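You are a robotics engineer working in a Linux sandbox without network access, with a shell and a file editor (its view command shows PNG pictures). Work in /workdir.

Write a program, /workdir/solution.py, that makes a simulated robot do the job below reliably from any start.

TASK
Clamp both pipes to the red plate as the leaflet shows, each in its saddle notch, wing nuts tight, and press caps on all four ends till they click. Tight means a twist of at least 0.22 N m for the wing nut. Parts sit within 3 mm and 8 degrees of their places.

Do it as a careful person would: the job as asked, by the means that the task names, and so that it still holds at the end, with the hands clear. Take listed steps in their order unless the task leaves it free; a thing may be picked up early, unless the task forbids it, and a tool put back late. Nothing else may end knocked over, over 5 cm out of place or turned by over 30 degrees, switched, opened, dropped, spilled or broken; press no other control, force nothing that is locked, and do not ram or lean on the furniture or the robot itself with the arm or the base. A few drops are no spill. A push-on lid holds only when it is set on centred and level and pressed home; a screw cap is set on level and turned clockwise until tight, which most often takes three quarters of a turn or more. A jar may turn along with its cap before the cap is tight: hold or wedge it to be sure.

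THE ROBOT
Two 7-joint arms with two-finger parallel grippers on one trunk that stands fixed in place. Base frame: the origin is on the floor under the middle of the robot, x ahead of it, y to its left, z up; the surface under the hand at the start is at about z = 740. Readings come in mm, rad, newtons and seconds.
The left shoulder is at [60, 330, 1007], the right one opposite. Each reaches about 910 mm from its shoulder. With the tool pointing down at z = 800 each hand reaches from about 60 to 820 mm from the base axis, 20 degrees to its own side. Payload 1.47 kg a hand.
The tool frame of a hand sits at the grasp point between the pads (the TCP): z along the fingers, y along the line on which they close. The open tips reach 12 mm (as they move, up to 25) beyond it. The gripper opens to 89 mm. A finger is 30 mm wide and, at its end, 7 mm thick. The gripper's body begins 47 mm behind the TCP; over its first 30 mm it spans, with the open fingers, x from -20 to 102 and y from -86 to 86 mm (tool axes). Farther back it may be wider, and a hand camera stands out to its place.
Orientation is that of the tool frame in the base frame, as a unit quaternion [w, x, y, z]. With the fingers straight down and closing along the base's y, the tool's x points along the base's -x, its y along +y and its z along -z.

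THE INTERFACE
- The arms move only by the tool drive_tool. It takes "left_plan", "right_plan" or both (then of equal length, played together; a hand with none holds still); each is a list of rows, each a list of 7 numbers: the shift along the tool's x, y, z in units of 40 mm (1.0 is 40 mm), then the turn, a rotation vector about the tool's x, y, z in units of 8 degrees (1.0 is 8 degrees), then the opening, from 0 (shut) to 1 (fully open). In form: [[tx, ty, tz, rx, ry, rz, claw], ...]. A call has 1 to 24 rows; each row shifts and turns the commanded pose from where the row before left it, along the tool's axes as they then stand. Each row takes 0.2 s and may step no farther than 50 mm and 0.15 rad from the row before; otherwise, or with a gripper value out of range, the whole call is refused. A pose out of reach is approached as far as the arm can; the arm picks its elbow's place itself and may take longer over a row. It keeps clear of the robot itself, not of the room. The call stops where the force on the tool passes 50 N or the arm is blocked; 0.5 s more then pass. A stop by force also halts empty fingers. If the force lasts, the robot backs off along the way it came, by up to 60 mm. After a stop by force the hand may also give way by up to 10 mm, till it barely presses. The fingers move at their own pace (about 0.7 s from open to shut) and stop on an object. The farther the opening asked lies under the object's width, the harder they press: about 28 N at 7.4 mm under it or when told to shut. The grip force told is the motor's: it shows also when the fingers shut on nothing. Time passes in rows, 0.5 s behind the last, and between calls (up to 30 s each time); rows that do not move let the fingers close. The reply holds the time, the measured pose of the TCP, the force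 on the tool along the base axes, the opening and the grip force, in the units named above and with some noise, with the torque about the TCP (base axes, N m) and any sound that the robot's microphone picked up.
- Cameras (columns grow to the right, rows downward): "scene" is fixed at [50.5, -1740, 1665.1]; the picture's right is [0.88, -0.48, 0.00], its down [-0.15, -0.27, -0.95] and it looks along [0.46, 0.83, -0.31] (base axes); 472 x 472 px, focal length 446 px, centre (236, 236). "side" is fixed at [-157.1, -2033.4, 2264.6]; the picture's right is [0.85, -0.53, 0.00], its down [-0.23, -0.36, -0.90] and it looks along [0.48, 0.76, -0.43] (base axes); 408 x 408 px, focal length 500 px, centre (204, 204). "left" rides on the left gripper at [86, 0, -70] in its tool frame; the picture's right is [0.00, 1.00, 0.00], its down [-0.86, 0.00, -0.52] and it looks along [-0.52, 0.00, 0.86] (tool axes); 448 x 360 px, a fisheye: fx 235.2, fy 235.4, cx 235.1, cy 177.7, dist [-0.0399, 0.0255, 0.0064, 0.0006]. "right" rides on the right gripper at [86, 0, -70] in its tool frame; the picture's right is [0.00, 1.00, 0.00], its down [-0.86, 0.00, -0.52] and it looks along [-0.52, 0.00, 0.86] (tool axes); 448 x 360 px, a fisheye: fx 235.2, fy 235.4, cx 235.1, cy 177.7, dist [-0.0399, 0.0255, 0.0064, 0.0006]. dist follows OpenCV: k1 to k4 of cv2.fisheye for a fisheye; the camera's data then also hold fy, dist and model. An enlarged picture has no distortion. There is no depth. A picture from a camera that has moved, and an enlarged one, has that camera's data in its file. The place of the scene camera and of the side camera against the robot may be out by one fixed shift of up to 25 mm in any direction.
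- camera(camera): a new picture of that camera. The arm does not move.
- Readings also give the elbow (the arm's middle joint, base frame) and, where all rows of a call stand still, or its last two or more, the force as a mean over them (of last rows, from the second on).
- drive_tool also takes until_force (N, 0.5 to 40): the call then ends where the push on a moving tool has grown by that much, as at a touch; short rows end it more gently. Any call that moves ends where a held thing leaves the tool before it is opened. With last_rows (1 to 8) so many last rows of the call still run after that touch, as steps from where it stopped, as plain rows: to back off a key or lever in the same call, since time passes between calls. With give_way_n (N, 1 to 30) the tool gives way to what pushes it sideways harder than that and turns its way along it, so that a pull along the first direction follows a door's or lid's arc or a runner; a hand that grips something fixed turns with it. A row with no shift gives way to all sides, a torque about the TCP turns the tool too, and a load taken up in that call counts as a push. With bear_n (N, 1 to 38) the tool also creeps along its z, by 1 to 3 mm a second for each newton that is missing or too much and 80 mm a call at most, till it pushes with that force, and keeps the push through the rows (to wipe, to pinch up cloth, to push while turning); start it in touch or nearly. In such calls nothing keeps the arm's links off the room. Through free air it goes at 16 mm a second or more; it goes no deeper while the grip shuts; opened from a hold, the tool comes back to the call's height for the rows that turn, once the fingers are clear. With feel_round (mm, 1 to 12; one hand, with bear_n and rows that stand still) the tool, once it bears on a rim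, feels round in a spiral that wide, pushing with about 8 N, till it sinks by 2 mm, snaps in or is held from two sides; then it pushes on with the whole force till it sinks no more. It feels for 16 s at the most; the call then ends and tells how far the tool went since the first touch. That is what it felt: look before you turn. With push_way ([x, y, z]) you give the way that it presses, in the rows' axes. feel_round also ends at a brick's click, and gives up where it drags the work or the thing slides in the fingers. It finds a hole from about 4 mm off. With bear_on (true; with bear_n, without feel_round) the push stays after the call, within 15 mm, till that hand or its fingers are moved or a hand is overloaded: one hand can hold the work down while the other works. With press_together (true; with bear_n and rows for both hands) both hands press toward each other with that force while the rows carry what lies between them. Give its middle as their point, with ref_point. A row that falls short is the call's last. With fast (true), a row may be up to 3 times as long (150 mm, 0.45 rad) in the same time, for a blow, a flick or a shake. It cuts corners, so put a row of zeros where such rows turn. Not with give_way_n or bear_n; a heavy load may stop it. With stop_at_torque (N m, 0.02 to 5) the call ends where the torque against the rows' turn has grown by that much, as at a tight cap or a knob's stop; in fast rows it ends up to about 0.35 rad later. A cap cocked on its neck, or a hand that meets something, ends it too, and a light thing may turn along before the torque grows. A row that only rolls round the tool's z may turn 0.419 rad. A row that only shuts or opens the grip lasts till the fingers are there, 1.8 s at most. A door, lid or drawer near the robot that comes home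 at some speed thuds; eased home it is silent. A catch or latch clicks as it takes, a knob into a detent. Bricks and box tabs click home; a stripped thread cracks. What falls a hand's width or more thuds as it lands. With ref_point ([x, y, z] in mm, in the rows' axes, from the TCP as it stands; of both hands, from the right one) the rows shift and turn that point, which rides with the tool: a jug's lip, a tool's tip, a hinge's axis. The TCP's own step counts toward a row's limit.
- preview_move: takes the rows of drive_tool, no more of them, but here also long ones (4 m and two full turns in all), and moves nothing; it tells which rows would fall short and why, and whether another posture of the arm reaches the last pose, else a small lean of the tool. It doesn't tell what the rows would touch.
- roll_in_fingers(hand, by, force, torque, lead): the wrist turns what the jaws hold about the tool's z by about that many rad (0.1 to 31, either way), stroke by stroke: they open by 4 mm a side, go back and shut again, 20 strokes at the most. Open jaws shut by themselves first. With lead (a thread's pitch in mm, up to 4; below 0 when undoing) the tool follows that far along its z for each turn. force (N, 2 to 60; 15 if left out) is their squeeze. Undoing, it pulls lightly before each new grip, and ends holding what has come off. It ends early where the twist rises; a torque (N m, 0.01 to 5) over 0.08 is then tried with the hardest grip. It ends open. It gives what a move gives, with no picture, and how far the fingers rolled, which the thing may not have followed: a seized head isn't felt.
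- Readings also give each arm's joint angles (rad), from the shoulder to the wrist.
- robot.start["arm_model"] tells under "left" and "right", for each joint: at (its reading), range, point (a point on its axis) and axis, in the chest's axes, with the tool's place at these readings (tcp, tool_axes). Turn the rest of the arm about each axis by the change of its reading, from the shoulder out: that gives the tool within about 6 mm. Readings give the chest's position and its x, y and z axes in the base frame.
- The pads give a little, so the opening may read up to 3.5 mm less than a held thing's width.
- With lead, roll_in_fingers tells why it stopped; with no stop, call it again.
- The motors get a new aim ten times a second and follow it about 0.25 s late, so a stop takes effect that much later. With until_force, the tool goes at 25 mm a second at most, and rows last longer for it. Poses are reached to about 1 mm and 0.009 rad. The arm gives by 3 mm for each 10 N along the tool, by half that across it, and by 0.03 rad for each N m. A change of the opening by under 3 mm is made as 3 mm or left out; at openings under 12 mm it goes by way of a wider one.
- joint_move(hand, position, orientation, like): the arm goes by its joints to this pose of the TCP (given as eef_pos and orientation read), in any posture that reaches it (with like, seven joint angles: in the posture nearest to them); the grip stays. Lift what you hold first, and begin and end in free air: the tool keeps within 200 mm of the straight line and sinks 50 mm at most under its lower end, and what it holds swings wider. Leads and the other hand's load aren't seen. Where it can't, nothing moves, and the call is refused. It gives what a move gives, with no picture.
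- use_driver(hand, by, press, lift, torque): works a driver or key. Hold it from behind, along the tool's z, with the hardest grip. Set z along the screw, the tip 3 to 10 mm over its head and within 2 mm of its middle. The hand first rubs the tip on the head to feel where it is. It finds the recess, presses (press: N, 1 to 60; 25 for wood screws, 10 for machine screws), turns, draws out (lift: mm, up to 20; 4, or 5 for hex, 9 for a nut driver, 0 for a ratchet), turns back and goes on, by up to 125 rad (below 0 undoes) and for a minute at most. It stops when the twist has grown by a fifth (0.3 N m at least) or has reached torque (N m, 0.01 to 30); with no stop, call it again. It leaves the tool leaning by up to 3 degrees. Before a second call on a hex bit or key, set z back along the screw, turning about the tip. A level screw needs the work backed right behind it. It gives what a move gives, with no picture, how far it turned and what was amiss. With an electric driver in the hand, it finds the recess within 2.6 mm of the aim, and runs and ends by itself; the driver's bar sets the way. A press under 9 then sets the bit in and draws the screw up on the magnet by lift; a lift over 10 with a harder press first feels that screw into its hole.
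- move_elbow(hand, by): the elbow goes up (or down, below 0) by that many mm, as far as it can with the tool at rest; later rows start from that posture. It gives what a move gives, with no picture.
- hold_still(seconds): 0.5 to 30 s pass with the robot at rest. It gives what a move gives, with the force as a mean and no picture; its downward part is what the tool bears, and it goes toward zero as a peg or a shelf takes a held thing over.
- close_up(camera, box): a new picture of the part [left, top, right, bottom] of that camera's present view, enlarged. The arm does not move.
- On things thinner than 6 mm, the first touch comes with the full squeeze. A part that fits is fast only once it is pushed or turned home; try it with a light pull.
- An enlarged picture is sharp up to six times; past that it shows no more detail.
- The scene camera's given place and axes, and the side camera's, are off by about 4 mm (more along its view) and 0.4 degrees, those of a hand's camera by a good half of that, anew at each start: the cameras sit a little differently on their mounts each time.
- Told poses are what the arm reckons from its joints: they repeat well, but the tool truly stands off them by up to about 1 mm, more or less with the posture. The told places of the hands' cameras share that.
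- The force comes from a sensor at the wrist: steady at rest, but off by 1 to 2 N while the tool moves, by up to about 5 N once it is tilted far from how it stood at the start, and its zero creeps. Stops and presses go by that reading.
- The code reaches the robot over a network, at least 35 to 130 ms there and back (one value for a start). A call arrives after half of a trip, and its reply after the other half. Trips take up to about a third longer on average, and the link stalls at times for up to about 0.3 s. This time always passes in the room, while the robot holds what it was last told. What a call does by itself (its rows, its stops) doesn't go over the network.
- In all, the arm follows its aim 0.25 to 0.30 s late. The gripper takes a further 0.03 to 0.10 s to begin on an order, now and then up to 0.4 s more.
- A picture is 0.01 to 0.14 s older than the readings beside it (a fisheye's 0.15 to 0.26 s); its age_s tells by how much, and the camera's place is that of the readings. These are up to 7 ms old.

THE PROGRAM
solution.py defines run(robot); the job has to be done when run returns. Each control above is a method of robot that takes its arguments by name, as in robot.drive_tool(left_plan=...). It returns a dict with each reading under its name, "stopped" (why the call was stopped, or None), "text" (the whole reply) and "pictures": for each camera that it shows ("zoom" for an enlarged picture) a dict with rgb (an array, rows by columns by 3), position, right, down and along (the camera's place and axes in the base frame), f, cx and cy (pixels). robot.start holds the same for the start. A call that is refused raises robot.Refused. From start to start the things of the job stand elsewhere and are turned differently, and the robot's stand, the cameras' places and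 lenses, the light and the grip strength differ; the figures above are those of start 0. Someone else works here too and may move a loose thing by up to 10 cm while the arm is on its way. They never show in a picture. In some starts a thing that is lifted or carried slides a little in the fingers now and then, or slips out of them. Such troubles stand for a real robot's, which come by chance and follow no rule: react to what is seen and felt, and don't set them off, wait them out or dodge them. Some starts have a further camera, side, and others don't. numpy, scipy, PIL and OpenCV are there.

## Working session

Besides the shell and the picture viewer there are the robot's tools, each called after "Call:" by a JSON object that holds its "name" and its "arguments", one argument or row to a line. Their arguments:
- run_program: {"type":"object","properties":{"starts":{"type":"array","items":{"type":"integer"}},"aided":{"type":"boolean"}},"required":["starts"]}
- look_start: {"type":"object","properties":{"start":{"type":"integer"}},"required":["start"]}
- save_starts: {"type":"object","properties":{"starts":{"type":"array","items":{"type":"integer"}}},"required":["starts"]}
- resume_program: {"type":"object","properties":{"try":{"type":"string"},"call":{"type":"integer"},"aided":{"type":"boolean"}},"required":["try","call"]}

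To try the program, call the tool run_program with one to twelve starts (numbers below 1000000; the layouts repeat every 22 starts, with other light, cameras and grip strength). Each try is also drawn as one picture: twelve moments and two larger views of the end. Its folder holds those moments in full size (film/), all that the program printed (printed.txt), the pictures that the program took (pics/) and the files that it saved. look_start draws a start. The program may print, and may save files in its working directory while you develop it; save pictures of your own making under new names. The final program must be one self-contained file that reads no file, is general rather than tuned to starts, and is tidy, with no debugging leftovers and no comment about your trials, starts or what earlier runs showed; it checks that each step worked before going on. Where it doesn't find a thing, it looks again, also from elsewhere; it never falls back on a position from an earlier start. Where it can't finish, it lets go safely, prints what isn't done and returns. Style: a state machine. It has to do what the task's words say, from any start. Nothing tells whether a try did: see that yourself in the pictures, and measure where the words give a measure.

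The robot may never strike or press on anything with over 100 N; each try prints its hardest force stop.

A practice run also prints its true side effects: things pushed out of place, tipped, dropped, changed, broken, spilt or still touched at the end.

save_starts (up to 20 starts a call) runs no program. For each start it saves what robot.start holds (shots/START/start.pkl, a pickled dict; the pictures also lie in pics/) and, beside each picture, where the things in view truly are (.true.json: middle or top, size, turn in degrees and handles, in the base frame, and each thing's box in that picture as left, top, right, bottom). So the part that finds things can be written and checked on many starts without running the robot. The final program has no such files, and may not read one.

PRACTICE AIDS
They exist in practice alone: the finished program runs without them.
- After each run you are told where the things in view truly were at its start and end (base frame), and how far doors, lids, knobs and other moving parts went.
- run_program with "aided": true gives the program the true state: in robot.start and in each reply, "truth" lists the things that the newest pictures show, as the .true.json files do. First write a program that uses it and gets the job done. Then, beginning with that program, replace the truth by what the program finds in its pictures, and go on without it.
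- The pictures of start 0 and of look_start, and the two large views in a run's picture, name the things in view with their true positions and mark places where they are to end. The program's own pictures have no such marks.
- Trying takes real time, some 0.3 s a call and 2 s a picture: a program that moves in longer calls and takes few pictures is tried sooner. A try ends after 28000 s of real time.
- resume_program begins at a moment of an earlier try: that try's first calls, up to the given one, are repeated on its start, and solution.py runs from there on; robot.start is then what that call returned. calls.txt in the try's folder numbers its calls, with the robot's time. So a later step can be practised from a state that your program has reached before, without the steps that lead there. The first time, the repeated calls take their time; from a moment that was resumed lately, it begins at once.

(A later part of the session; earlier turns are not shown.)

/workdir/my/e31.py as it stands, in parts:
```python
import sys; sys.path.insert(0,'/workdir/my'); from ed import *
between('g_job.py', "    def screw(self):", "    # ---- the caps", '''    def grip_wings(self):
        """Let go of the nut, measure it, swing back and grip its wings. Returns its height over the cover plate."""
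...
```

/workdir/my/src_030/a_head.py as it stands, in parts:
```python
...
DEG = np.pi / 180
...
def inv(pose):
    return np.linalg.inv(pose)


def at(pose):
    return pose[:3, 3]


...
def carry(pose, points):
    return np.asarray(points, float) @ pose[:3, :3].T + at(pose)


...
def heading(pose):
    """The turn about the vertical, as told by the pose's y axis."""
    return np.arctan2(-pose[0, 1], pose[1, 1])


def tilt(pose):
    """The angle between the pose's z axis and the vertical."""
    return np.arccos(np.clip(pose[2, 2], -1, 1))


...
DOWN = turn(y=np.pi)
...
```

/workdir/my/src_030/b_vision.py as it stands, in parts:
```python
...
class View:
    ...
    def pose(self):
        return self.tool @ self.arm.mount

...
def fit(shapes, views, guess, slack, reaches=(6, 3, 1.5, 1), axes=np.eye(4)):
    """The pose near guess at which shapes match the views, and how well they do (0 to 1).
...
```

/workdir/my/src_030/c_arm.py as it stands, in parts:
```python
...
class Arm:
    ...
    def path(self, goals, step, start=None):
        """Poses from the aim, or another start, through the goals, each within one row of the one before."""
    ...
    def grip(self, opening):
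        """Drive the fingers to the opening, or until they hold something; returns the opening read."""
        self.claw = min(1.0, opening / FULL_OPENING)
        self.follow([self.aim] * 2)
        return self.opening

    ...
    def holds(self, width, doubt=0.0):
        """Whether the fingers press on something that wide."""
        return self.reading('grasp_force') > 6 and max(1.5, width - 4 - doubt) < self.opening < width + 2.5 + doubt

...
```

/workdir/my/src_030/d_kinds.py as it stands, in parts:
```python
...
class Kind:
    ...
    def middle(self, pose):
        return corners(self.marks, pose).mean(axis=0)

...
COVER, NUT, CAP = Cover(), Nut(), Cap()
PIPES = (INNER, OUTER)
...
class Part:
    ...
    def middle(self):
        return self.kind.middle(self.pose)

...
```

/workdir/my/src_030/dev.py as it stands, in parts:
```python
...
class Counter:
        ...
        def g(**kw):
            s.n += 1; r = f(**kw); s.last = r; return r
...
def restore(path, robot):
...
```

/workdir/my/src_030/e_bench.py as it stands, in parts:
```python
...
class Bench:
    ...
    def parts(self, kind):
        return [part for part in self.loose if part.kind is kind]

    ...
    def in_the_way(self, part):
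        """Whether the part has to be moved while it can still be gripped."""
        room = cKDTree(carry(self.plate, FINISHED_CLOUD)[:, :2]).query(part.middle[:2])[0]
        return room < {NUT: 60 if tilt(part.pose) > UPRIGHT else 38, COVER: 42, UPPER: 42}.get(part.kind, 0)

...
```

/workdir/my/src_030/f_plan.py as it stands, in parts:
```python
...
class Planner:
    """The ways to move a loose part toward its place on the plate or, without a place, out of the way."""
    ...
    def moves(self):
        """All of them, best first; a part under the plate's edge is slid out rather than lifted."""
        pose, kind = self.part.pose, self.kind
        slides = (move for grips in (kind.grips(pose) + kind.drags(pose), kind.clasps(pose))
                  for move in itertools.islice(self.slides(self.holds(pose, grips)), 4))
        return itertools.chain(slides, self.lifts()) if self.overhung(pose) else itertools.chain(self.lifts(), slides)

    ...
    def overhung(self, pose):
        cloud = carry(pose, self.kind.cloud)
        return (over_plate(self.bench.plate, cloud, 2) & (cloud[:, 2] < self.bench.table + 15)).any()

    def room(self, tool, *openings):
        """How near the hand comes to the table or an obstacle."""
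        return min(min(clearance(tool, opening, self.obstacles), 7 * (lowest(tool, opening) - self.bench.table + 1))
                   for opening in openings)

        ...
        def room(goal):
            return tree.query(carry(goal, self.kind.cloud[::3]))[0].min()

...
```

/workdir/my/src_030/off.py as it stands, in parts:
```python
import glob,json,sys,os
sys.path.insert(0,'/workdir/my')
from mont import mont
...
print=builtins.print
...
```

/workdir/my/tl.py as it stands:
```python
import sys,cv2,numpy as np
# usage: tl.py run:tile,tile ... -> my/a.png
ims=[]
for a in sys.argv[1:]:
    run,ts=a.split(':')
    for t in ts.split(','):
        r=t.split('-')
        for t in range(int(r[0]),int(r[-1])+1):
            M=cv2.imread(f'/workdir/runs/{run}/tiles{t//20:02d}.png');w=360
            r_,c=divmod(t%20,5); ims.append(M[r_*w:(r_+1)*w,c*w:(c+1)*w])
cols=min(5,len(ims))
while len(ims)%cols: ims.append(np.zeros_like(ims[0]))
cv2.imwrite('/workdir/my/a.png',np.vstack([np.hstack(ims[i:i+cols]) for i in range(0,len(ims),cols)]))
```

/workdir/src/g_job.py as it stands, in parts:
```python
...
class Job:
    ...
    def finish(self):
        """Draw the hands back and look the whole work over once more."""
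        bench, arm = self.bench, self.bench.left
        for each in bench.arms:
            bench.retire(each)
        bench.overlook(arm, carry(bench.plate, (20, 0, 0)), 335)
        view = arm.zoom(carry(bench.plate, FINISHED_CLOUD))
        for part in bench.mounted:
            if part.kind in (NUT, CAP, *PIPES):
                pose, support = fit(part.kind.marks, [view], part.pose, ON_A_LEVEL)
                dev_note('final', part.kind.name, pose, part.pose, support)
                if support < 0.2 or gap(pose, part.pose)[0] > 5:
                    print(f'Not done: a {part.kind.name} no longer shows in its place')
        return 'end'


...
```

Call:
{"name": "run_program", "arguments": {
  "starts": [18,20,21,39,63,31,37,22,38,34]
}}

```text
start 18: the program ran to its end; ended at 1064 s after 708 calls; force stops 0; side effects: none; picture: runs/031_start18/film.png
truly, at the start (base frame, mm): 
truly, at the end (base frame, mm): clamp half middle [511.0, -85.0, 777.0], turned -91.0 degrees; clamp half middle [510.0, 85.0, 777.0], turned 90.0 degrees; short pipe middle [504.0, 0.0, 784.0], turned -91.0 degrees; long pipe middle [524.0, 0.0, 784.0], turned -90.0 degrees; clamp half middle [511.0, -85.0, 791.0], turned 90.0 degrees; clamp half middle [510.0, 85.0, 791.0], turned 90.0 degrees; cover plate middle [510.0, 85.0, 800.0], turned 90.0 degrees; cover plate middle [511.0, -85.0, 800.0], turned 90.0 degrees; wing nut middle [510.0, 85.0, 812.0], turned 120.0 degrees; wing nut middle [510.0, -85.0, 812.0], turned -171.0 degrees; pipe cap middle [421.0, 105.0, 784.0], turned -90.0 degrees; pipe cap middle [421.0, 66.0, 783.0], turned -91.0 degrees; pipe cap middle [420.0, -64.0, 783.0], turned -91.0 degrees; pipe cap middle [421.0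, -105.0, 784.0], turned -90.0 degrees; parts board middle [413.0, -284.0, 748.0], turned -81.0 degrees; leaflet middle [849.0, -41.0, 873.0], turned -90.0 degrees
Not done: a inner pipe no longer shows in its place
Not done: a outer pipe no longer shows in its place
STOP 708 end steps left 0 skipped 0

start 20: the program ran to its end; ended at 1151 s after 733 calls; force stops 0; side effects: none; picture: runs/031_start20/film.png
truly, at the start (base frame, mm): 
truly, at the end (base frame, mm): clamp half middle [561.0, 35.0, 777.0], turned 90.0 degrees; clamp half middle [561.0, -135.0, 777.0], turned -91.0 degrees; short pipe middle [554.0, -50.0, 784.0], turned -90.0 degrees; long pipe middle [574.0, -50.0, 784.0], turned -90.0 degrees; clamp half middle [561.0, -135.0, 791.0], turned -90.0 degrees; clamp half middle [561.0, 35.0, 791.0], turned 90.0 degrees; cover plate middle [561.0, -134.0, 800.0], turned -90.0 degrees; cover plate middle [561.0, 36.0, 800.0], turned 90.0 degrees; wing nut middle [560.0, 35.0, 812.0], turned 125.0 degrees; wing nut middle [560.0, -135.0, 812.0], turned -174.0 degrees; pipe cap middle [471.0, 55.0, 784.0], turned -90.0 degrees; pipe cap middle [470.0, 16.0, 783.0], turned -90.0 degrees; pipe cap middle [470.0, -114.0, 783.0], turned -90.0 degrees; pipe cap middle [471.0, -155.0, 784.0], turned -90.0 degrees; parts board middle [472.0, -319.0, 748.0], turned -72.0 degrees; leaflet middle [915.0, -150.0, 873.0], turned -84.0 degrees
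slip_on: the left arm was stopped: stopped in row 9 (left hand): the held thing left the tool; the commanded p
Not done: a inner pipe no longer shows in its place
STOP 733 end steps left 0 skipped 0

start 21: the program ran to its end; ended at 1118 s after 710 calls; force stops 0; side effects: none; picture: runs/031_start21/film.png
truly, at the start (base frame, mm): 
truly, at the end (base frame, mm): clamp half middle [611.0, 35.0, 777.0], turned 90.0 degrees; clamp half middle [610.0, -135.0, 777.0], turned -91.0 degrees; short pipe middle [604.0, -50.0, 784.0], turned -91.0 degrees; long pipe middle [624.0, -50.0, 784.0], turned -90.0 degrees; clamp half middle [611.0, -135.0, 791.0], turned 90.0 degrees; clamp half middle [610.0, 35.0, 791.0], turned 90.0 degrees; cover plate middle [610.0, 35.0, 800.0], turned 90.0 degrees; cover plate middle [611.0, -135.0, 800.0], turned 90.0 degrees; wing nut middle [610.0, 35.0, 812.0], turned 127.0 degrees; wing nut middle [610.0, -135.0, 812.0], turned -178.0 degrees; pipe cap middle [520.0, 55.0, 784.0], turned -90.0 degrees; pipe cap middle [521.0, 17.0, 783.0], turned -91.0 degrees; pipe cap middle [519.0, -113.0, 783.0], turned -91.0 degrees; pipe cap middle [521.0, -155.0, 784.0], turned -90.0 degrees; parts board middle [531.0, -371.0, 748.0], turned -77.0 degrees; leaflet middle [922.0, 16.0, 873.0], turned -82.0 degrees
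STOP 710 end steps left 0 skipped 0

start 39: the program ran to its end; ended at 1279 s after 811 calls; force stops 0; side effects: none; picture: runs/031_start39/film.png
truly, at the start (base frame, mm): 
truly, at the end (base frame, mm): clamp half middle [560.0, -15.0, 777.0], turned -90.0 degrees; clamp half middle [561.0, -185.0, 777.0], turned -90.0 degrees; short pipe middle [554.0, -100.0, 784.0], turned -90.0 degrees; long pipe middle [574.0, -100.0, 784.0], turned -90.0 degrees; clamp half middle [561.0, -185.0, 791.0], turned -90.0 degrees; clamp half middle [560.0, -15.0, 791.0], turned -90.0 degrees; cover plate middle [560.0, -15.0, 800.0], turned -90.0 degrees; cover plate middle [560.0, -185.0, 800.0], turned 90.0 degrees; wing nut middle [560.0, -15.0, 812.0], turned -173.0 degrees; wing nut middle [560.0, -185.0, 812.0], turned 174.0 degrees; pipe cap middle [470.0, 5.0, 784.0], turned -90.0 degrees; pipe cap middle [471.0, -35.0, 783.0], turned -90.0 degrees; pipe cap middle [470.0, -165.0, 783.0], turned -90.0 degrees; pipe cap middle [471.0, -205.0, 784.0], turned -90.0 degrees; parts board middle [443.0, -337.0, 748.0], turned -85.0 degrees; leaflet middle [923.0, -139.0, 873.0], turned -87.0 degrees
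choose: no grip on the wing nut was found
take: the wing nut no longer lies as it was seen
Not done: a inner pipe no longer shows in its place
Not done: a outer pipe no longer shows in its place
STOP 811 end steps left 0 skipped 0

start 63: the program ran to its end; ended at 1085 s after 712 calls; force stops 0; side effects: none; picture: runs/031_start63/film.png
truly, at the start (base frame, mm): 
truly, at the end (base frame, mm): clamp half middle [511.0, 85.0, 777.0], turned 90.0 degrees; clamp half middle [510.0, -85.0, 777.0], turned -90.0 degrees; short pipe middle [504.0, 0.0, 784.0], turned -90.0 degrees; long pipe middle [524.0, 0.0, 784.0], turned -90.0 degrees; clamp half middle [511.0, -85.0, 791.0], turned 90.0 degrees; clamp half middle [511.0, 85.0, 791.0], turned 90.0 degrees; cover plate middle [511.0, 85.0, 800.0], turned 90.0 degrees; cover plate middle [511.0, -86.0, 800.0], turned 90.0 degrees; wing nut middle [510.0, 85.0, 812.0], turned -53.0 degrees; wing nut middle [510.0, -85.0, 812.0], turned 117.0 degrees; pipe cap middle [421.0, 105.0, 784.0], turned -90.0 degrees; pipe cap middle [421.0, 65.0, 783.0], turned -90.0 degrees; pipe cap middle [420.0, -65.0, 783.0], turned -90.0 degrees; pipe cap middle [421.0, -105.0, 784.0], turned -90.0 degrees; parts board middle [361.0, -303.0, 748.0], turned -88.0 degrees; leaflet middle [807.0, -73.0, 873.0], turned -94.0 degrees
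Not done: a inner pipe no longer shows in its place
Not done: a outer pipe no longer shows in its place
STOP 712 end steps left 0 skipped 0

start 31: the program ran to its end; ended at 1062 s after 678 calls; force stops 0; side effects: none; picture: runs/031_start31/film.png
truly, at the start (base frame, mm): 
truly, at the end (base frame, mm): clamp half middle [559.0, -35.0, 777.0], turned 90.0 degrees; clamp half middle [560.0, 135.0, 777.0], turned 90.0 degrees; short pipe middle [554.0, 50.0, 784.0], turned -90.0 degrees; long pipe middle [574.0, 50.0, 784.0], turned -90.0 degrees; clamp half middle [561.0, -35.0, 791.0], turned 90.0 degrees; clamp half middle [561.0, 135.0, 791.0], turned -90.0 degrees; cover plate middle [560.0, 135.0, 800.0], turned 90.0 degrees; cover plate middle [560.0, -35.0, 800.0], turned 90.0 degrees; wing nut middle [560.0, -35.0, 812.0], turned -178.0 degrees; wing nut middle [560.0, 135.0, 812.0], turned 135.0 degrees; pipe cap middle [471.0, 155.0, 784.0], turned -90.0 degrees; pipe cap middle [471.0, 116.0, 783.0], turned -90.0 degrees; pipe cap middle [470.0, -14.0, 783.0], turned -90.0 degrees; pipe cap middle [470.0, -55.0, 784.0], turned -90.0 degrees; parts board middle [453.0, -226.0, 748.0], turned -80.0 degrees; leaflet middle [916.0, 166.0, 873.0], turned -85.0 degrees
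Not done: a outer pipe no longer shows in its place
STOP 678 end steps left 0 skipped 0

start 37: the program ran to its end; ended at 1250 s after 792 calls; force stops 0; side effects: none; picture: runs/031_start37/film.png
truly, at the start (base frame, mm): 
truly, at the end (base frame, mm): clamp half middle [561.0, 35.0, 777.0], turned -90.0 degrees; clamp half middle [561.0, -135.0, 777.0], turned -90.0 degrees; short pipe middle [554.0, -50.0, 784.0], turned -90.0 degrees; long pipe middle [574.0, -50.0, 784.0], turned -90.0 degrees; clamp half middle [560.0, 35.0, 791.0], turned 90.0 degrees; clamp half middle [559.0, -135.0, 791.0], turned 90.0 degrees; cover plate middle [561.0, 36.0, 800.0], turned -90.0 degrees; cover plate middle [561.0, -136.0, 800.0], turned 90.0 degrees; wing nut middle [560.0, 35.0, 812.0], turned -54.0 degrees; wing nut middle [560.0, -135.0, 812.0], turned -177.0 degrees; pipe cap middle [470.0, 55.0, 784.0], turned -90.0 degrees; pipe cap middle [470.0, 15.0, 783.0], turned -90.0 degrees; pipe cap middle [471.0, -115.0, 783.0], turned -90.0 degrees; pipe cap middle [470.0, -155.0, 784.0], turned -90.0 degrees; parts board middle [447.0, -316.0, 748.0], turned -90.0 degrees; leaflet middle [843.0, -47.0, 873.0], turned -89.0 degrees
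take: the inner pipe no longer lies as it was seen
Not done: a outer pipe no longer shows in its place
STOP 792 end steps left 0 skipped 0

start 22: the program ran to its end; ended at 1082 s after 722 calls; force stops 0; side effects: none; picture: runs/031_start22/film.png
truly, at the start (base frame, mm): 
truly, at the end (base frame, mm): clamp half middle [561.0, -85.0, 777.0], turned 90.0 degrees; clamp half middle [560.0, 85.0, 777.0], turned 90.0 degrees; short pipe middle [554.0, 0.0, 784.0], turned -90.0 degrees; long pipe middle [574.0, 0.0, 784.0], turned -90.0 degrees; clamp half middle [560.0, -85.0, 791.0], turned 90.0 degrees; clamp half middle [560.0, 85.0, 791.0], turned 90.0 degrees; cover plate middle [561.0, 85.0, 800.0], turned 90.0 degrees; cover plate middle [561.0, -86.0, 800.0], turned 90.0 degrees; wing nut middle [560.0, -85.0, 812.0], turned -174.0 degrees; wing nut middle [560.0, 85.0, 812.0], turned 129.0 degrees; pipe cap middle [470.0, 105.0, 784.0], turned -90.0 degrees; pipe cap middle [471.0, 65.0, 783.0], turned -90.0 degrees; pipe cap middle [470.0, -65.0, 783.0], turned -90.0 degrees; pipe cap middle [471.0, -105.0, 784.0], turned -90.0 degrees; parts board middle [418.0, -298.0, 748.0], turned -94.0 degrees; leaflet middle [912.0, -13.0, 873.0], turned -87.0 degrees
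STOP 722 end steps left 0 skipped 0

start 38: the program ran to its end; ended at 1112 s after 723 calls; force stops 0; side effects: none; picture: runs/031_start38/film.png
truly, at the start (base frame, mm): 
truly, at the end (base frame, mm): clamp half middle [509.0, -65.0, 777.0], turned 90.0 degrees; clamp half middle [510.0, -235.0, 777.0], turned 90.0 degrees; short pipe middle [504.0, -150.0, 784.0], turned -90.0 degrees; long pipe middle [524.0, -150.0, 784.0], turned -90.0 degrees; clamp half middle [511.0, -235.0, 791.0], turned -90.0 degrees; clamp half middle [511.0, -65.0, 791.0], turned 90.0 degrees; cover plate middle [510.0, -65.0, 800.0], turned -90.0 degrees; cover plate middle [511.0, -235.0, 800.0], turned 90.0 degrees; wing nut middle [510.0, -65.0, 812.0], turned -173.0 degrees; wing nut middle [510.0, -235.0, 812.0], turned 177.0 degrees; pipe cap middle [421.0, -45.0, 784.0], turned -90.0 degrees; pipe cap middle [420.0, -85.0, 783.0], turned -90.0 degrees; pipe cap middle [421.0, -215.0, 783.0], turned -90.0 degrees; pipe cap middle [420.0, -255.0, 784.0], turned -90.0 degrees; parts board middle [435.0, -495.0, 748.0], turned -99.0 degrees; leaflet middle [852.0, -67.0, 873.0], turned -88.0 degrees
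take: the fingers closed to 19 mm and do not hold the wing nut
STOP 723 end steps left 0 skipped 0

start 34: the program ran to its end; ended at 1073 s after 704 calls; force stops 0; side effects: none; picture: runs/031_start34/film.png
truly, at the start (base frame, mm): 
truly, at the end (base frame, mm): clamp half middle [511.0, -85.0, 777.0], turned 90.0 degrees; clamp half middle [511.0, 85.0, 777.0], turned 90.0 degrees; short pipe middle [504.0, 0.0, 784.0], turned -90.0 degrees; long pipe middle [524.0, 0.0, 784.0], turned -90.0 degrees; clamp half middle [511.0, -85.0, 791.0], turned 90.0 degrees; clamp half middle [511.0, 85.0, 791.0], turned 90.0 degrees; cover plate middle [511.0, 85.0, 800.0], turned 90.0 degrees; cover plate middle [511.0, -85.0, 800.0], turned -90.0 degrees; wing nut middle [510.0, 85.0, 812.0], turned -139.0 degrees; wing nut middle [510.0, -85.0, 812.0], turned 104.0 degrees; pipe cap middle [421.0, 106.0, 784.0], turned -90.0 degrees; pipe cap middle [421.0, 66.0, 783.0], turned -90.0 degrees; pipe cap middle [420.0, -64.0, 783.0], turned -90.0 degrees; pipe cap middle [420.0, -104.0, 784.0], turned -90.0 degrees; parts board middle [384.0, -283.0, 748.0], turned -79.0 degrees; leaflet middle [870.0, -24.0, 873.0], turned -86.0 degrees
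take: the wing nut no longer lies as it was seen
Not done: a inner pipe no longer shows in its place
STOP 704 end steps left 0 skipped 0
```

```bash
cd /workdir; for s in runs/031_start*; do echo $s; grep -E "^    final" $s/log.txt | awk '{print $2,$3,$NF}' | tr '\n' ';'; echo; done; grep -h "final" runs/031_start18/log.txt runs/031_start39/log.txt
```

```text
runs/031_start18
inner pipe 0.39;outer pipe 0.61;wing nut 0.92;wing nut 0.84;cap d 0.69;cap d 0.69;cap d 0.66;cap d 0.66;
runs/031_start20
inner pipe 0.57;outer pipe 0.57;wing nut 1.00;wing nut 0.89;cap d 0.66;cap d 0.69;cap d 0.66;cap d 0.62;
runs/031_start21
inner pipe 0.66;outer pipe 0.64;wing nut 0.97;wing nut 0.95;cap d 0.67;cap d 0.72;cap d 0.66;cap d 0.70;
runs/031_start22
inner pipe 0.46;outer pipe 0.57;wing nut 0.97;wing nut 0.89;cap d 0.66;cap d 0.66;cap d 0.69;cap d 0.66;
runs/031_start31
inner pipe 0.61;outer pipe 0.64;wing nut 1.00;wing nut 0.92;cap d 0.66;cap d 0.66;cap d 0.66;cap d 0.66;
runs/031_start34
inner pipe 0.50;outer pipe 0.57;wing nut 0.95;wing nut 0.97;cap d 0.66;cap d 0.66;cap d 0.69;cap d 0.66;
runs/031_start37
inner pipe 0.54;outer pipe 0.46;wing nut 0.97;wing nut 0.95;cap d 0.66;cap d 0.69;cap d 0.66;cap d 0.62;
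runs/031_start38
inner pipe 0.55;outer pipe 0.56;wing nut 0.86;wing nut 0.97;cap d 0.66;cap d 0.69;cap d 0.66;cap d 0.69;
runs/031_start39
inner pipe 0.43;outer pipe 0.63;wing nut 0.84;wing nut 0.97;cap d 0.66;cap d 0.72;cap d 0.66;cap d 0.62;
runs/031_start63
inner pipe 0.50;outer pipe 0.57;wing nut 1.00;wing nut 1.00;cap d 0.66;cap d 0.66;cap d 0.69;cap d 0.66;
    final inner pipe d [-7.87  0.49 -0.43] r [ 0.   -0.    0.15] 0.39
    final outer pipe d [-6.47 -0.04 -0.62] r [-0.   -0.    0.41] 0.61
    final wing nut d [-0.2   0.1  -0.89] r [-0.    0.    2.93] 0.92
    final wing nut d [-1.11 -0.08 -0.8 ] r [-0.   -0.    1.43] 0.84
    final cap d [ 0.86 -0.72 -0.2 ] r [-0.   -0.   -1.23] 0.69
    final cap d [ 0.48 -0.18  0.03] r [ 0.   -0.   -0.15] 0.69
    final cap d [0.37 0.5  0.48] r [ 0.  -0.  -0.5] 0.66
    final cap d [-0.21 -0.11 -0.34] r [ 0.   -0.    0.06] 0.66
    final inner pipe d [-5.7   1.87  0.07] r [ 0.   -0.   -0.03] 0.43
    final outer pipe d [-5.04 -0.24 -0.48] r [0.  0.  0.2] 0.63
    final wing nut d [-0.1   1.17 -1.25] r [ 0.   -0.    1.61] 0.84
    final wing nut d [-0.45  0.72 -0.97] r [-0.   -0.    1.86] 0.97
    final cap d [0.39 0.97 0.02] r [ 0.   -0.   -0.55] 0.66
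    final cap d [0.46 1.35 0.28] r [ 0.   -0.    0.57] 0.72
    final cap d [0.3  1.64 0.43] r [-0.  -0.  -0.3] 0.66
    final cap d [ 0.    1.27 -0.49] r [-0.   -0.   -0.18] 0.62
```

```bash
cd /workdir; for s in runs/031_start*; do echo $s; awk '/tighten/{f=1} /check wing/{if(f)print line; f=0; line=""} f&&/^    zero/{line=line" zero "$2" :"} f&&/^    [0-9]/{line=line" "$1"/"$2}' $s/log.txt; done
```

```text
runs/031_start18
 zero -0.06 : 0.27/4.30 0.30/4.30 0.34/4.30 0.39/4.30 0.42/4.30 0.44/4.30 0.47/4.30
 zero 0.01 : 0.28/4.10 0.31/4.30 0.38/4.30 0.40/4.30 0.44/4.30 0.50/4.30
runs/031_start20
 zero -0.01 : 0.28/4.00 0.30/4.40 0.36/4.40 0.42/4.40 0.50/4.40
 zero -0.06 : 0.26/4.00 0.27/4.40 0.32/4.40 0.37/4.40 0.46/4.40
runs/031_start21
 zero -0.10 : 0.31/4.30 0.31/4.30 0.36/4.30 0.44/4.30 0.46/4.30
 zero 0.02 : 0.24/4.00 0.30/4.30 0.32/4.30 0.38/4.30 0.44/4.30 0.47/4.30
runs/031_start22
 zero -0.05 : 0.31/4.40 0.32/4.40 0.41/4.40 0.41/4.40 0.48/4.40
 zero -0.04 : 0.34/4.10 0.34/4.40 0.34/4.40 0.40/4.40 0.45/4.40 0.48/4.40
runs/031_start31
 zero -0.04 : 0.34/4.00 0.29/4.40 0.38/4.40 0.43/4.40 0.46/4.40
 zero -0.06 : 0.23/4.00 0.29/4.40 0.33/4.40 0.38/4.40 0.47/4.40
runs/031_start34
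 zero -0.03 : 0.32/4.30 0.34/4.30 0.41/4.30 0.48/4.30
 zero 0.00 : 0.28/3.90 0.31/4.30 0.31/4.30 0.32/4.30 0.47/4.30
runs/031_start37
 zero -0.01 : 0.34/3.80 0.37/4.50 0.44/4.50 0.42/4.50 0.48/4.50
 zero -0.07 : 0.28/3.80 0.28/4.50 0.33/4.50 0.39/4.50 0.44/4.50 0.46/4.50
runs/031_start38
 zero -0.04 : 0.28/4.10 0.39/4.30 0.41/4.30 0.43/4.30 0.48/4.30
 zero 0.03 : 0.27/4.10 0.38/4.30 0.36/4.30 0.41/4.30 0.51/4.30
runs/031_start39
 zero -0.05 : 0.29/4.00 0.31/4.40 0.40/4.40 0.39/4.40 0.48/4.40
 zero -0.07 : 0.26/4.00 0.26/4.00 0.36/4.40 0.36/4.40 0.44/4.40 0.43/4.40 0.49/4.40
runs/031_start63
 zero -0.03 : 0.28/4.40 0.32/4.40 0.35/4.40 0.42/4.40 0.50/4.40
 zero -0.06 : 0.23/4.40 0.26/4.40 0.34/4.40 0.40/4.40 0.41/4.40 0.45/4.40 0.52/5.20
```

```bash
cd /workdir; cat > my/e32.py <<'EOF'
import sys; sys.path.insert(0,'/workdir/my'); from ed import *
sub('g_job.py', "            if part.kind in (NUT, CAP, *PIPES):\n                pose, support = fit(part.kind.marks, [view]", "            if part.kind in (NUT, CAP):\n                pose, support = fit(part.kind.marks, [view]",
 '"""Draw the hands back and look the whole work over once more."""', '"""Draw the hands back and look once more at the nuts and caps, which show whether the rest has stayed."""')
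EOF
python3 my/e32.py; grep -vE "^    (shove|[0-9]|zero|final|touch|hexagon|mouth|held|stroke|enter|seat)" runs/031_start39/log.txt | cut -c1-190 | head -90
```

```text
[0 t0] set_up 
    plate touch -1.48
    plate touch -0.25
[53 t14] survey 
    counts [1, 1, 2, 2, 2, 4, 2]
    inspect wing nut True 0.90 0.61
[87 t16] take wing nut [ 722. -130.  748.] tilt 92 [('r', 36, 14, 8.7)] > set_down [425.  45. 747.] tilt 92
    again wing nut d [-0.08  0.05 -0.76] r [-0.    0.   -0.06] 1.00 0.92
[93 t18] set_down 
    left 4.44
    inspect wing nut True 0.87 0.50
    inspect upper saddle True 1.00
[110 t21] take upper saddle [469. -18. 739.] tilt 0 [('l', 30, 14, 2.0)] > set_down [417. -69. 739.] tilt 0
    again upper saddle d [-0.01  0.08 -0.07] r [ 0.   -0.    0.02] 1.00 1.00
[116 t23] set_down 
    left 3.40
    inspect wing nut True 0.88 0.59
[128 t25] take wing nut [425.  45. 748.] tilt 92 [('r', 38, 14, 0.9)] > set_down [413.  29. 743.] tilt 27
    again wing nut d [-0.1   0.   -0.61] r [ 0.    0.   -0.06] 0.81 0.91
[135 t27] set_down 
    left 4.11
choose: no grip on the wing nut was found
[144 t27] recover 
[144 t27] search 
    inspect wing nut True 0.88 0.50
[151 t29] take wing nut [ 511. -214.  748.] tilt 92 [('r', 31, 14, 12.8)] > slide [ 439. -196.  748.] tilt 92
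    again wing nut d [-0.02  0.06 -0.08] r [-0.    0.    0.08] 0.78 0.94
[156 t31] slide 
    inspect wing nut True 0.99 0.61
[167 t33] take wing nut [ 432. -196.  747.] tilt 92 [('l', 38, 14, 2.0)] > set_down [413. 107. 743.] tilt 27
    again wing nut d [ 0.03 -0.    0.15] r [-0.   -0.   -0.01] 0.00 1.00
take: the wing nut no longer lies as it was seen
[169 t35] recover 
[174 t35] search 
    seek 0.69 0.65 0.62
    seek 0.72 0.67 0.67
    fits 0.93 0.93 0.93 0.93 0.93 0.93 0.93 0.93
    found wing nut [ 474.84 -110.66  747.2 ] rv [ 55.21 -75.73  57.03]
[192 t59] take wing nut [ 475. -111.  747.] tilt 89 [('r', 38, 14, 2.2)] > set_down [472.  89. 742.] tilt 24
    again wing nut d [ 0.08 -0.16 -0.27] r [ 0.   -0.   -0.42] 0.77 1.00
[199 t61] set_down 
    left 5.05
    inspect lower saddle True 1.00
[212 t62] take lower saddle [473. 329. 740.] tilt 0 [('l', 67, 14, 0.0)] > slip_on [560. -13. 768.] tilt 0
    again lower saddle d [-0.27  0.09 -0.58] r [ 0.    0.   -0.02] 1.00 1.00
[218 t64] slip_on 
    check lower saddle d [ 0.39 -0.69 -0.13] r [ 0.    0.   -0.24] 1.00
    inspect lower saddle True 1.00
[233 t67] take lower saddle [488. 420. 740.] tilt 0 [('l', 67, 14, 0.0)] > set_down [417. 127. 739.] tilt 0
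    again lower saddle d [-0.14  0.19  0.36] r [-0.  0. -0.] 1.00 1.00
[240 t69] set_down 
    left 3.89
    inspect lower saddle True 1.00
[253 t70] take lower saddle [418. 126. 740.] tilt 0 [('r', 67, 14, 0.1)] > slip_on [ 560. -185.  769.] tilt 0
    again lower saddle d [ 0.03 -0.06  0.1 ] r [-0.    0.    0.03] 1.00 1.00
[259 t72] slip_on 
    check lower saddle d [ 0.69  0.93 -0.31] r [-0.    0.    0.42] 1.00
    inspect inner pipe True 0.96
[274 t75] take inner pipe [ 585. -464.  751.] tilt 1 [('r', 16, 14, 1.9)] > lay_pipe [ 489. -100.  783.] tilt 0
    again inner pipe d [0.13 0.04 0.3 ] r [ 0.    0.   -0.07] 0.88 0.95
[279 t77] lay_pipe 
    joints [ 1.38  0.22 -1.01  2.36  0.2   0.43  0.23]
    check inner pipe d [-0.45 -0.24  0.5 ] r [-0.   -0.    0.06] 1.00
    inspect outer pipe True 0.88
[297 t80] take outer pipe [560. 194. 750.] tilt 1 [('l', 16, 14, 1.0), ('r', 16, 14, 6.4)] > lay_pipe [489. -98. 782.] tilt 0
    again outer pipe d [ 0.35 -0.12  0.62] r [-0.    0.    0.09] 0.69 0.93
    short [ 1.49 -0.18  2.9 ] 0.51 [-0.2  0.3 -0.2] [ 0.51  0.92  0.25  1.16 -0.21  1.09  0.81]
[308 t82] lay_pipe 
    joints [ 0.43  0.45  0.21  1.81 -0.12  0.89  0.69]
    check outer pipe d [-0.58 -0.22  0.19] r [-0.   -0.    0.16] 0.76
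    short [ 2.63  0.39 -2.34] 0.53 [-0.1  0.3  0.1] [ 0.2  -0.03  0.51  2.49  0.02  0.68  0.71]
    inspect upper saddle True 1.00
[334 t85] take upper saddle [417. -70. 740.] tilt 0 [('r', 67, 14, 0.5)] > slip_on [560. -15. 783.] tilt 0
    again upper saddle d [-0.09  0.03 -0.34] r [0.   0.   0.01] 1.00 1.00
[340 t87] slip_on 
    check upper saddle d [ 0.07  0.42 -0.24] r [0.   0.   0.21] 0.97
    inspect upper saddle True 1.00
[355 t90] take upper saddle [457. 197. 740.] tilt 0 [('r', 67, 14, 1.9)] > slip_on [ 560. -185.  783.] tilt 0
    again upper saddle d [-0.33  0.01 -0.75] r [-0.    0.    0.03] 1.00 1.00
[361 t92] slip_on 
    check upper saddle d [ 0.63  0.74 -0.65] r [-0.    0.    0.17] 0.99
    inspect cover plate True 0.91
[377 t95] take cover plate [ 433. -288.  756.] tilt 0 [('r', 68, 14, 0.0)] > slip_on [560. -15. 797.] tilt 0
    again cover plate d [-0.08 -0.03  0.23] r [0.   0.   0.17] 0.98 0.97
[383 t97] slip_on 
    check cover plate d [1.18 0.36 1.5 ] r [ 0.   0.  -0.4] 0.83
    inspect cover plate True 0.92
[399 t100] take cover plate [ 436. -336.  756.] tilt 0 [('r', 68, 14, 0.0)] > slip_on [ 560. -185.  797.] tilt 0
    again cover plate d [-0.12 -0.04 -0.67] r [ 0.    0.   -0.16] 0.87 0.98
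[405 t102] slip_on 
```

```bash
cd /workdir; ls runs/031_start39/*.pkl | head -20; cat src/off.py; cat src/t9.py
```

```text
runs/031_start39/job0079.pkl
runs/031_start39/job0086.pkl
runs/031_start39/job0099.pkl
runs/031_start39/job0103.pkl
runs/031_start39/job0109.pkl
runs/031_start39/job0121.pkl
runs/031_start39/job0127.pkl
runs/031_start39/job0144.pkl
runs/031_start39/job0146.pkl
runs/031_start39/job0150.pkl
runs/031_start39/job0160.pkl
runs/031_start39/job0166.pkl
runs/031_start39/job0169.pkl
runs/031_start39/job0174.pkl
runs/031_start39/job0191.pkl
runs/031_start39/job0208.pkl
runs/031_start39/job0211.pkl
runs/031_start39/job0228.pkl
runs/031_start39/job0232.pkl
runs/031_start39/job0246.pkl
import glob,json,sys,os
sys.path.insert(0,'/workdir/my')
from mont import mont
for f in sorted(glob.glob('/workdir/src/[a-z]_*.py'))+['/workdir/src/dev.py']: exec(compile(open(f).read(),f,'exec'))
print=builtins.print
def load(path):
    c=json.load(open(path[:-4]+'.json'));c={k:(np.array(v) if isinstance(v,list) else v) for k,v in c.items()}
    c['rgb']=cv2.imread(path)[:,:,::-1].copy();return c
class Fake:
    opening=88.9;mount=MOUNT;grey=np.full(3,110,np.float32);plate=None
    def __init__(s,**k): s.__dict__.update(k)
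    @property
    def table(s): return at(s.plate)[2]-PLATE_HEIGHT
exec(open('off.py').read())
for r,n in (('028_start19',79),('029_start19',75),('029_start19',93),('029_start19',119),('028_start19',104)):
    job,st=restore(f'/workdir/runs/{r}/job{n:04d}.pkl',None); b=job.bench; b.tried_grips=[]
    part=min(b.parts(NUT),key=lambda p:norm(p.middle[:2]-(455,-62))); t=time.time()
    P=Planner(b,part); print(n,P.overhung(part.pose),part.middle, at(b.plate))
    for m in itertools.islice(P.moves(),1):
        h=m.holds[0]; T=part.pose@h.grip.tool
        print('  ',m.state,h.arm.name,round(h.grip.width,1),h.slack,round(h.cost,1),round(h.grip.cost,1),'room',round(P.room(T,h.grip.width,h.grip.width+h.slack),1),'tool',at(T),'lean',round(tilt(T@DOWN)/DEG),'yaw',round(heading(T)/DEG),'goal',at(m.goal),round(time.time()-t,1))
```

```bash
cd /workdir/src; cat > t9.py <<'EOF'
exec(open('off.py').read())
for r,n in (('031_start39',127),('031_start39',144),('031_start39',150)):
    job,st=restore(f'/workdir/runs/{r}/job{n:04d}.pkl',None); b=job.bench
    print(n, st, 'plate', at(b.plate), [(p.kind.name, p.middle.round(), bool(p.view), round(tilt(p.pose)/DEG), b.in_the_way(p)) for p in b.loose if p.kind is NUT or b.in_the_way(p)])
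    for part in filter(b.in_the_way,b.loose):
        t=time.time(); P=Planner(b,part); print('  ',part.middle,P.overhung(part.pose), 'holds', [len(P.holds(part.pose,g(part.pose))) for g in (part.kind.grips,part.kind.drags,part.kind.clasps)])
        for m in itertools.islice(P.moves(),6):
            h=m.holds[0]; T=part.pose@h.grip.tool
            print('     ',m.state,h.arm.name,round(h.grip.width,1),h.slack,round(h.cost,1),round(h.grip.cost,1),'room',round(P.room(T,h.grip.width,h.grip.width+h.slack),1),'tool',at(T),'lean',round(tilt(T@DOWN)/DEG),'yaw',round(heading(T)/DEG),'goal',at(m.goal),round(time.time()-t,1))
EOF
python3 t9.py; sed -n 136,150p ../runs/031_start39/calls.txt; grep -n preview ../runs/031_start39/log.txt | cut -c1-300
```

```text
127 choose plate [606.86 -98.24 765.04] [('wing nut', array([ 506., -220.,  747.]), True, 92, True), ('wing nut', array([417.,  49., 748.]), True, 92, True)]
   [ 506.44 -220.4   747.3 ] True holds [0, 0, 0]
   [417.11  48.56 747.73] False holds [82, 32, 80]
      set_down right 38.6 14 0.9 0.0 room 18.1 tool [406.35  53.35 764.65] lean 0 yaw -24 goal [413.14  29.17 742.85] 0.7
      set_down right 38.6 14 0.9 0.0 room 18.1 tool [406.35  53.35 764.65] lean 0 yaw -24 goal [432.39  68.25 742.85] 0.7
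      set_down right 38.6 14 0.9 0.0 room 18.1 tool [406.35  53.35 764.65] lean 0 yaw -24 goal [451.61  68.34 742.85] 0.7
      set_down right 38.6 14 0.9 0.0 room 18.1 tool [406.35  53.35 764.65] lean 0 yaw -24 goal [432.4   87.75 742.85] 0.8
      set_down right 38.6 14 0.9 0.0 room 18.1 tool [406.35  53.35 764.65] lean 0 yaw -24 goal [451.62  87.84 742.85] 0.8
      set_down right 38.6 14 0.9 0.0 room 18.1 tool [406.35  53.35 764.65] lean 0 yaw -24 goal [436.46 103.78 742.85] 0.8
144 search plate [606.86 -98.24 765.04] [('wing nut', array([413.,  29., 747.]), False, 0, False)]
150 choose plate [606.86 -98.24 765.04] [('wing nut', array([413.,  29., 747.]), False, 0, False), ('wing nut', array([ 506., -221.,  747.]), True, 92, True)]
   [ 506.37 -220.53  747.46] True holds [2, 0, 0]
      slide right 31.1 14 12.8 7.6 room 0.8 tool [ 502.55 -224.54  764.96] lean 0 yaw -178 goal [ 439.29 -195.68  747.75] 2.0
      slide right 31.1 14 12.8 7.6 room 0.8 tool [ 502.55 -224.54  764.96] lean 0 yaw -178 goal [ 424.16 -196.23  747.75] 2.2
      slide right 31.1 7 15.1 7.6 room 0.8 tool [ 502.55 -224.54  764.96] lean 0 yaw -178 goal [ 439.29 -195.68  747.75] 2.9
      slide right 31.1 7 15.1 7.6 room 0.8 tool [ 502.55 -224.54  764.96] lean 0 yaw -178 goal [ 424.16 -196.23  747.75] 3.1
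      set_down right 31.1 14 12.8 7.6 room 0.8 tool [ 502.55 -224.54  764.96] lean 0 yaw -178 goal [460.16  94.76 747.44] 4.2
      set_down right 31.1 14 12.8 7.6 room 0.8 tool [ 502.55 -224.54  764.96] lean 0 yaw -178 goal [462.21  83.18 747.44] 4.2
136 235.6 s drive_tool
137 238.0 s drive_tool
138 239.7 s drive_tool
139 241.8 s drive_tool
140 242.9 s drive_tool
141 244.8 s drive_tool
142 244.9 s preview_move
143 248.8 s drive_tool
144 250.6 s joint_move
145 256.1 s drive_tool
146 256.3 s camera
147 258.4 s preview_move
148 260.7 s drive_tool
149 260.8 s camera
150 261.6 s close_up
```

```bash
cd /workdir/src; cat > t9.py <<'EOF'
exec(open('off.py').read())
for r,n in (('031_start39',127),):
    job,st=restore(f'/workdir/runs/{r}/job{n:04d}.pkl',None); b=job.bench
    part=b.parts(NUT)[0]; P=Planner(b,part); L=inv(b.plate)
    c=carry(L,part.cloud); print('cloud',c.min(0),c.max(0),'axis',part.pose[:3,2]); top=c[c[:,2]>c[:,2].max()-0.5]; print(top)
    for name in ('grips','drags','clasps'):
        rs=[]
        for g in getattr(NUT,name)(part.pose):
            T=part.pose@g.tool; rs.append((round(P.room(T,g.width,g.width+7),1),round(P.room(T,g.width),1),round(g.width,1),round(heading(T)/DEG),round(tilt(T@DOWN)/DEG),carry(L,at(T)).round(1).tolist()))
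        print(name); [print('  ',x) for x in sorted(rs,reverse=True)[:6]]
EOF
python3 t9.py; python3 ../my/tl.py 031_start39:28-31; cd ..; grep -E "^\[.*(drag|slide)" runs/031_*/log.txt | cut -c1-170
```

```text
cloud [-121.5  -141.44  -25.85] [ -86.34 -110.64   -9.06] axis [-0.55 -0.83 -0.03]
[[ -95.96 -115.5    -9.06]
 [ -97.77 -114.3    -9.34]
 [ -98.   -118.61   -9.55]
 [ -94.13 -116.69   -9.34]]
grips
   (np.float64(5.3), np.float64(5.3), np.float64(36.5), 33, 0, [-112.3, -133.0, -0.6])
   (np.float64(2.5), np.float64(2.5), np.float64(36.5), 33, 0, [-108.0, -130.3, -0.6])
   (np.float64(0.7), np.float64(0.7), np.float64(31.1), -178, 0, [-104.2, -126.2, -0.2])
   (np.float64(-0.1), np.float64(-0.1), np.float64(36.5), 33, 0, [-101.3, -126.0, -0.6])
   (np.float64(-0.6), np.float64(-0.6), np.float64(37.8), 45, 0, [-107.6, -131.4, -0.7])
   (np.float64(-0.8), np.float64(-0.8), np.float64(38.6), 57, 0, [-109.6, -136.2, -0.8])
drags
   (np.float64(-1.0), np.float64(-1.0), 0, 180, 0, [-103.0, -115.5, 15.2])
   (np.float64(-1.0), np.float64(-1.0), 0, 0, 0, [-103.0, -115.5, 15.2])
   (np.float64(-2.1), np.float64(1.4), 0, 90, 0, [-96.0, -108.5, 15.2])
   (np.float64(-2.1), np.float64(1.4), 0, -90, 0, [-96.0, -108.5, 15.2])
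   (np.float64(-3.3), np.float64(-3.3), 0, 180, 0, [-89.0, -115.5, 15.2])
   (np.float64(-3.3), np.float64(-3.3), 0, 0, 0, [-89.0, -115.5, 15.2])
clasps
   (np.float64(-0.3), np.float64(-0.3), 38.6, 57, 0, [-110.1, -137.0, 3.1])
   (np.float64(-0.3), np.float64(-0.3), 38.6, 57, 0, [-110.1, -137.0, -0.9])
   (np.float64(-0.3), np.float64(-0.3), 38.6, -123, 0, [-110.1, -137.0, 3.1])
   (np.float64(-1.1), np.float64(-0.7), 15.6, 147, 2, [-108.4, -114.4, 0.3])
   (np.float64(-1.1), np.float64(-0.7), 15.6, 147, 2, [-108.5, -114.5, 4.3])
   (np.float64(-1.1), np.float64(-0.7), 15.6, -33, 2, [-108.4, -114.4, 0.3])
runs/031_start18/log.txt:[192 t38] take outer pipe [501. 250. 751.] tilt 1 [('l', 16, 14, 0.0)] > slide [501. 277. 751.] tilt 1
runs/031_start18/log.txt:[197 t40] slide 
runs/031_start22/log.txt:[84 t16] take wing nut [498.  71. 748.] tilt 92 [('l', 20, 14, 7.5)] > slide [463.   0. 748.] tilt 92
runs/031_start22/log.txt:[90 t18] slide 
runs/031_start37/log.txt:[245 t47] take outer pipe [512. 215. 750.] tilt 1 [('l', 16, 14, 0.0)] > slide [535. 239. 750.] tilt 1
runs/031_start37/log.txt:[250 t49] slide 
runs/031_start38/log.txt:[83 t16] take wing nut [ 446. -289.  748.] tilt 92 [('r', 31, 14, 6.8)] > slide [ 406. -309.  748.] tilt 92
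runs/031_start39/log.txt:[151 t29] take wing nut [ 511. -214.  748.] tilt 92 [('r', 31, 14, 12.8)] > slide [ 439. -196.  748.] tilt 92
runs/031_start39/log.txt:[156 t31] slide 
runs/031_start63/log.txt:[85 t16] drag wing nut [450. -63. 749.] tilt 92 [('l', 0, 14, 8.1)] > drag [408. -63. 749.] tilt 92
```

View /workdir/my/a.png

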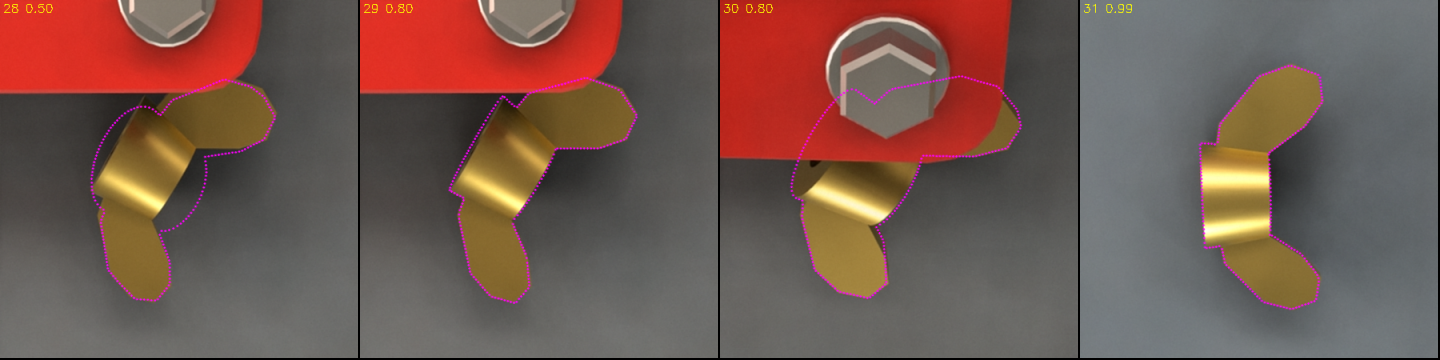

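```bash
cd /workdir; f() { grep -vE "^    (shove|[0-9]|zero|final|touch|hexagon|mouth|held|stroke|enter|seat)" runs/031_start$1/log.txt | cut -c1-190 | grep -B$2 -A$3 -E "^(take|slip_on|choose):"; echo ======; }; f 38 4 14; f 37 8 14; f 20 3 12;  f 34 3 8
```

```text
    counts [1, 1, 2, 2, 2, 4, 2]
    inspect wing nut True 0.97 0.62
[83 t16] take wing nut [ 446. -289.  748.] tilt 92 [('r', 31, 14, 6.8)] > slide [ 406. -309.  748.] tilt 92
    again wing nut d [0.   0.14 0.28] r [ 0.    0.   -0.11] 0.87 0.97
take: the fingers closed to 19 mm and do not hold the wing nut
[88 t18] recover 
[93 t18] search 
    inspect wing nut True 1.00 0.65
[100 t20] take wing nut [ 444. -286.  748.] tilt 92 [('r', 20, 14, 4.8)] > set_down [405.   8. 748.] tilt 92
    again wing nut d [ 0.03 -0.07  0.08] r [ 0.   -0.    0.06] 0.93 1.00
[106 t22] set_down 
    left 3.97
    inspect upper saddle True 1.00
[118 t23] take upper saddle [377. -51. 740.] tilt 0 [('l', 67, 14, 0.0)] > set_down [ 367. -121.  740.] tilt 0
    again upper saddle d [-0.32  0.17 -0.54] r [ 0.    0.   -0.03] 1.00 1.00
[124 t25] set_down 
    left 3.69
    inspect wing nut True 1.00 0.61
[136 t27] take wing nut [406.  10. 748.] tilt 92 [('r', 38, 14, 0.0)] > set_down [401.  16. 744.] tilt 27
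======
    inspect lower saddle True 1.00
[182 t34] take lower saddle [434. 458. 740.] tilt 0 [('l', 67, 14, 0.0)] > slip_on [ 561. -135.  769.] tilt 0
    again lower saddle d [-0.04 -0.04 -0.08] r [-0.    0.   -0.01] 1.00 1.00
[188 t36] slip_on 
    check lower saddle d [ 0.78 -0.3  -0.76] r [-0.    0.    0.11] 1.00
    inspect inner pipe True 0.95
[207 t39] take inner pipe [ 550. -394.  751.] tilt 1 [('r', 16, 14, 1.9)] > lay_pipe [490. -50. 783.] tilt 0
    again inner pipe d [-0.02 -0.01 -0.03] r [ 0.   -0.   -0.01] 0.00 0.95
take: the inner pipe no longer lies as it was seen
[209 t41] recover 
[214 t41] search 
    inspect inner pipe True 0.95
[221 t42] take inner pipe [ 572. -469.  751.] tilt 1 [('r', 16, 14, 1.9)] > lay_pipe [490. -50. 783.] tilt 0
    again inner pipe d [0.15 0.13 0.22] r [ 0.    0.   -0.09] 0.88 0.95
[226 t44] lay_pipe 
    joints [ 1.74  0.64 -1.31  2.22  0.85  0.66 -0.12]
    check inner pipe d [-0.75  0.55  0.5 ] r [ 0.  -0.   0.3] 1.00
    inspect outer pipe True 0.93
[245 t47] take outer pipe [512. 215. 750.] tilt 1 [('l', 16, 14, 0.0)] > slide [535. 239. 750.] tilt 1
    again outer pipe d [ 0.16 -0.08 -0.01] r [-0.   -0.    0.06] 0.71 0.93
[250 t49] slide 
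    inspect outer pipe True 0.90
[259 t50] take outer pipe [535. 239. 750.] tilt 1 [('l', 16, 14, 0.0), ('r', 16, 14, 6.8)] > lay_pipe [490. -50. 783.] tilt 0
======
[286 t58] take cover plate [ 436. -210.  756.] tilt 0 [('l', 68, 14, 1.9)] > slip_on [560.  35. 797.] tilt 0
    again cover plate d [-0.13 -0.07 -0.12] r [ 0.    0.   -0.05] 0.98 0.85
[292 t60] slip_on 
slip_on: the left arm was stopped: stopped in row 9 (left hand): the held thing left the tool; the commanded pose is now the measured one
[293 t60] recover 
[298 t60] search 
    inspect cover plate True 0.94
[305 t61] take cover plate [ 451. -255.  756.] tilt 0 [('r', 68, 14, 5.2)] > slip_on [559.  35. 797.] tilt 0
    again cover plate d [-0.23 -0.12 -0.61] r [ 0.    0.   -0.16] 0.93 0.98
[311 t63] slip_on 
    check cover plate d [1.55 0.46 1.57] r [ -0.     0.   179.89] 0.78
    inspect cover plate True 0.95
[326 t66] take cover plate [ 431. -140.  741.] tilt 0 [('r', 30, 7, 10.8)] > set_down [455. 136. 740.] tilt 0
    again cover plate d [-0.39  0.   -0.97] r [-0.   -0.   -0.03] 0.98 0.97
[332 t68] set_down 
    left 3.99
======
    inspect wing nut True 0.94 0.69
[85 t16] take wing nut [421.  80. 749.] tilt 92 [('l', 38, 7, 5.7)] > set_down [421. 166. 744.] tilt 27
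    again wing nut d [ 0.06 -0.01  0.34] r [0.   0.   0.01] 0.00 0.99
take: the wing nut no longer lies as it was seen
[87 t18] recover 
[92 t18] search 
    inspect wing nut True 0.94 0.75
[99 t20] take wing nut [379. 146. 748.] tilt 92 [('l', 38, 14, 0.0)] > set_down [421. 166. 744.] tilt 27
    again wing nut d [-0.19 -0.1  -0.27] r [-0.   0.   0.2] 0.93 0.99
[105 t22] set_down 
    left 4.11
    inspect lower saddle True 1.00
======
```

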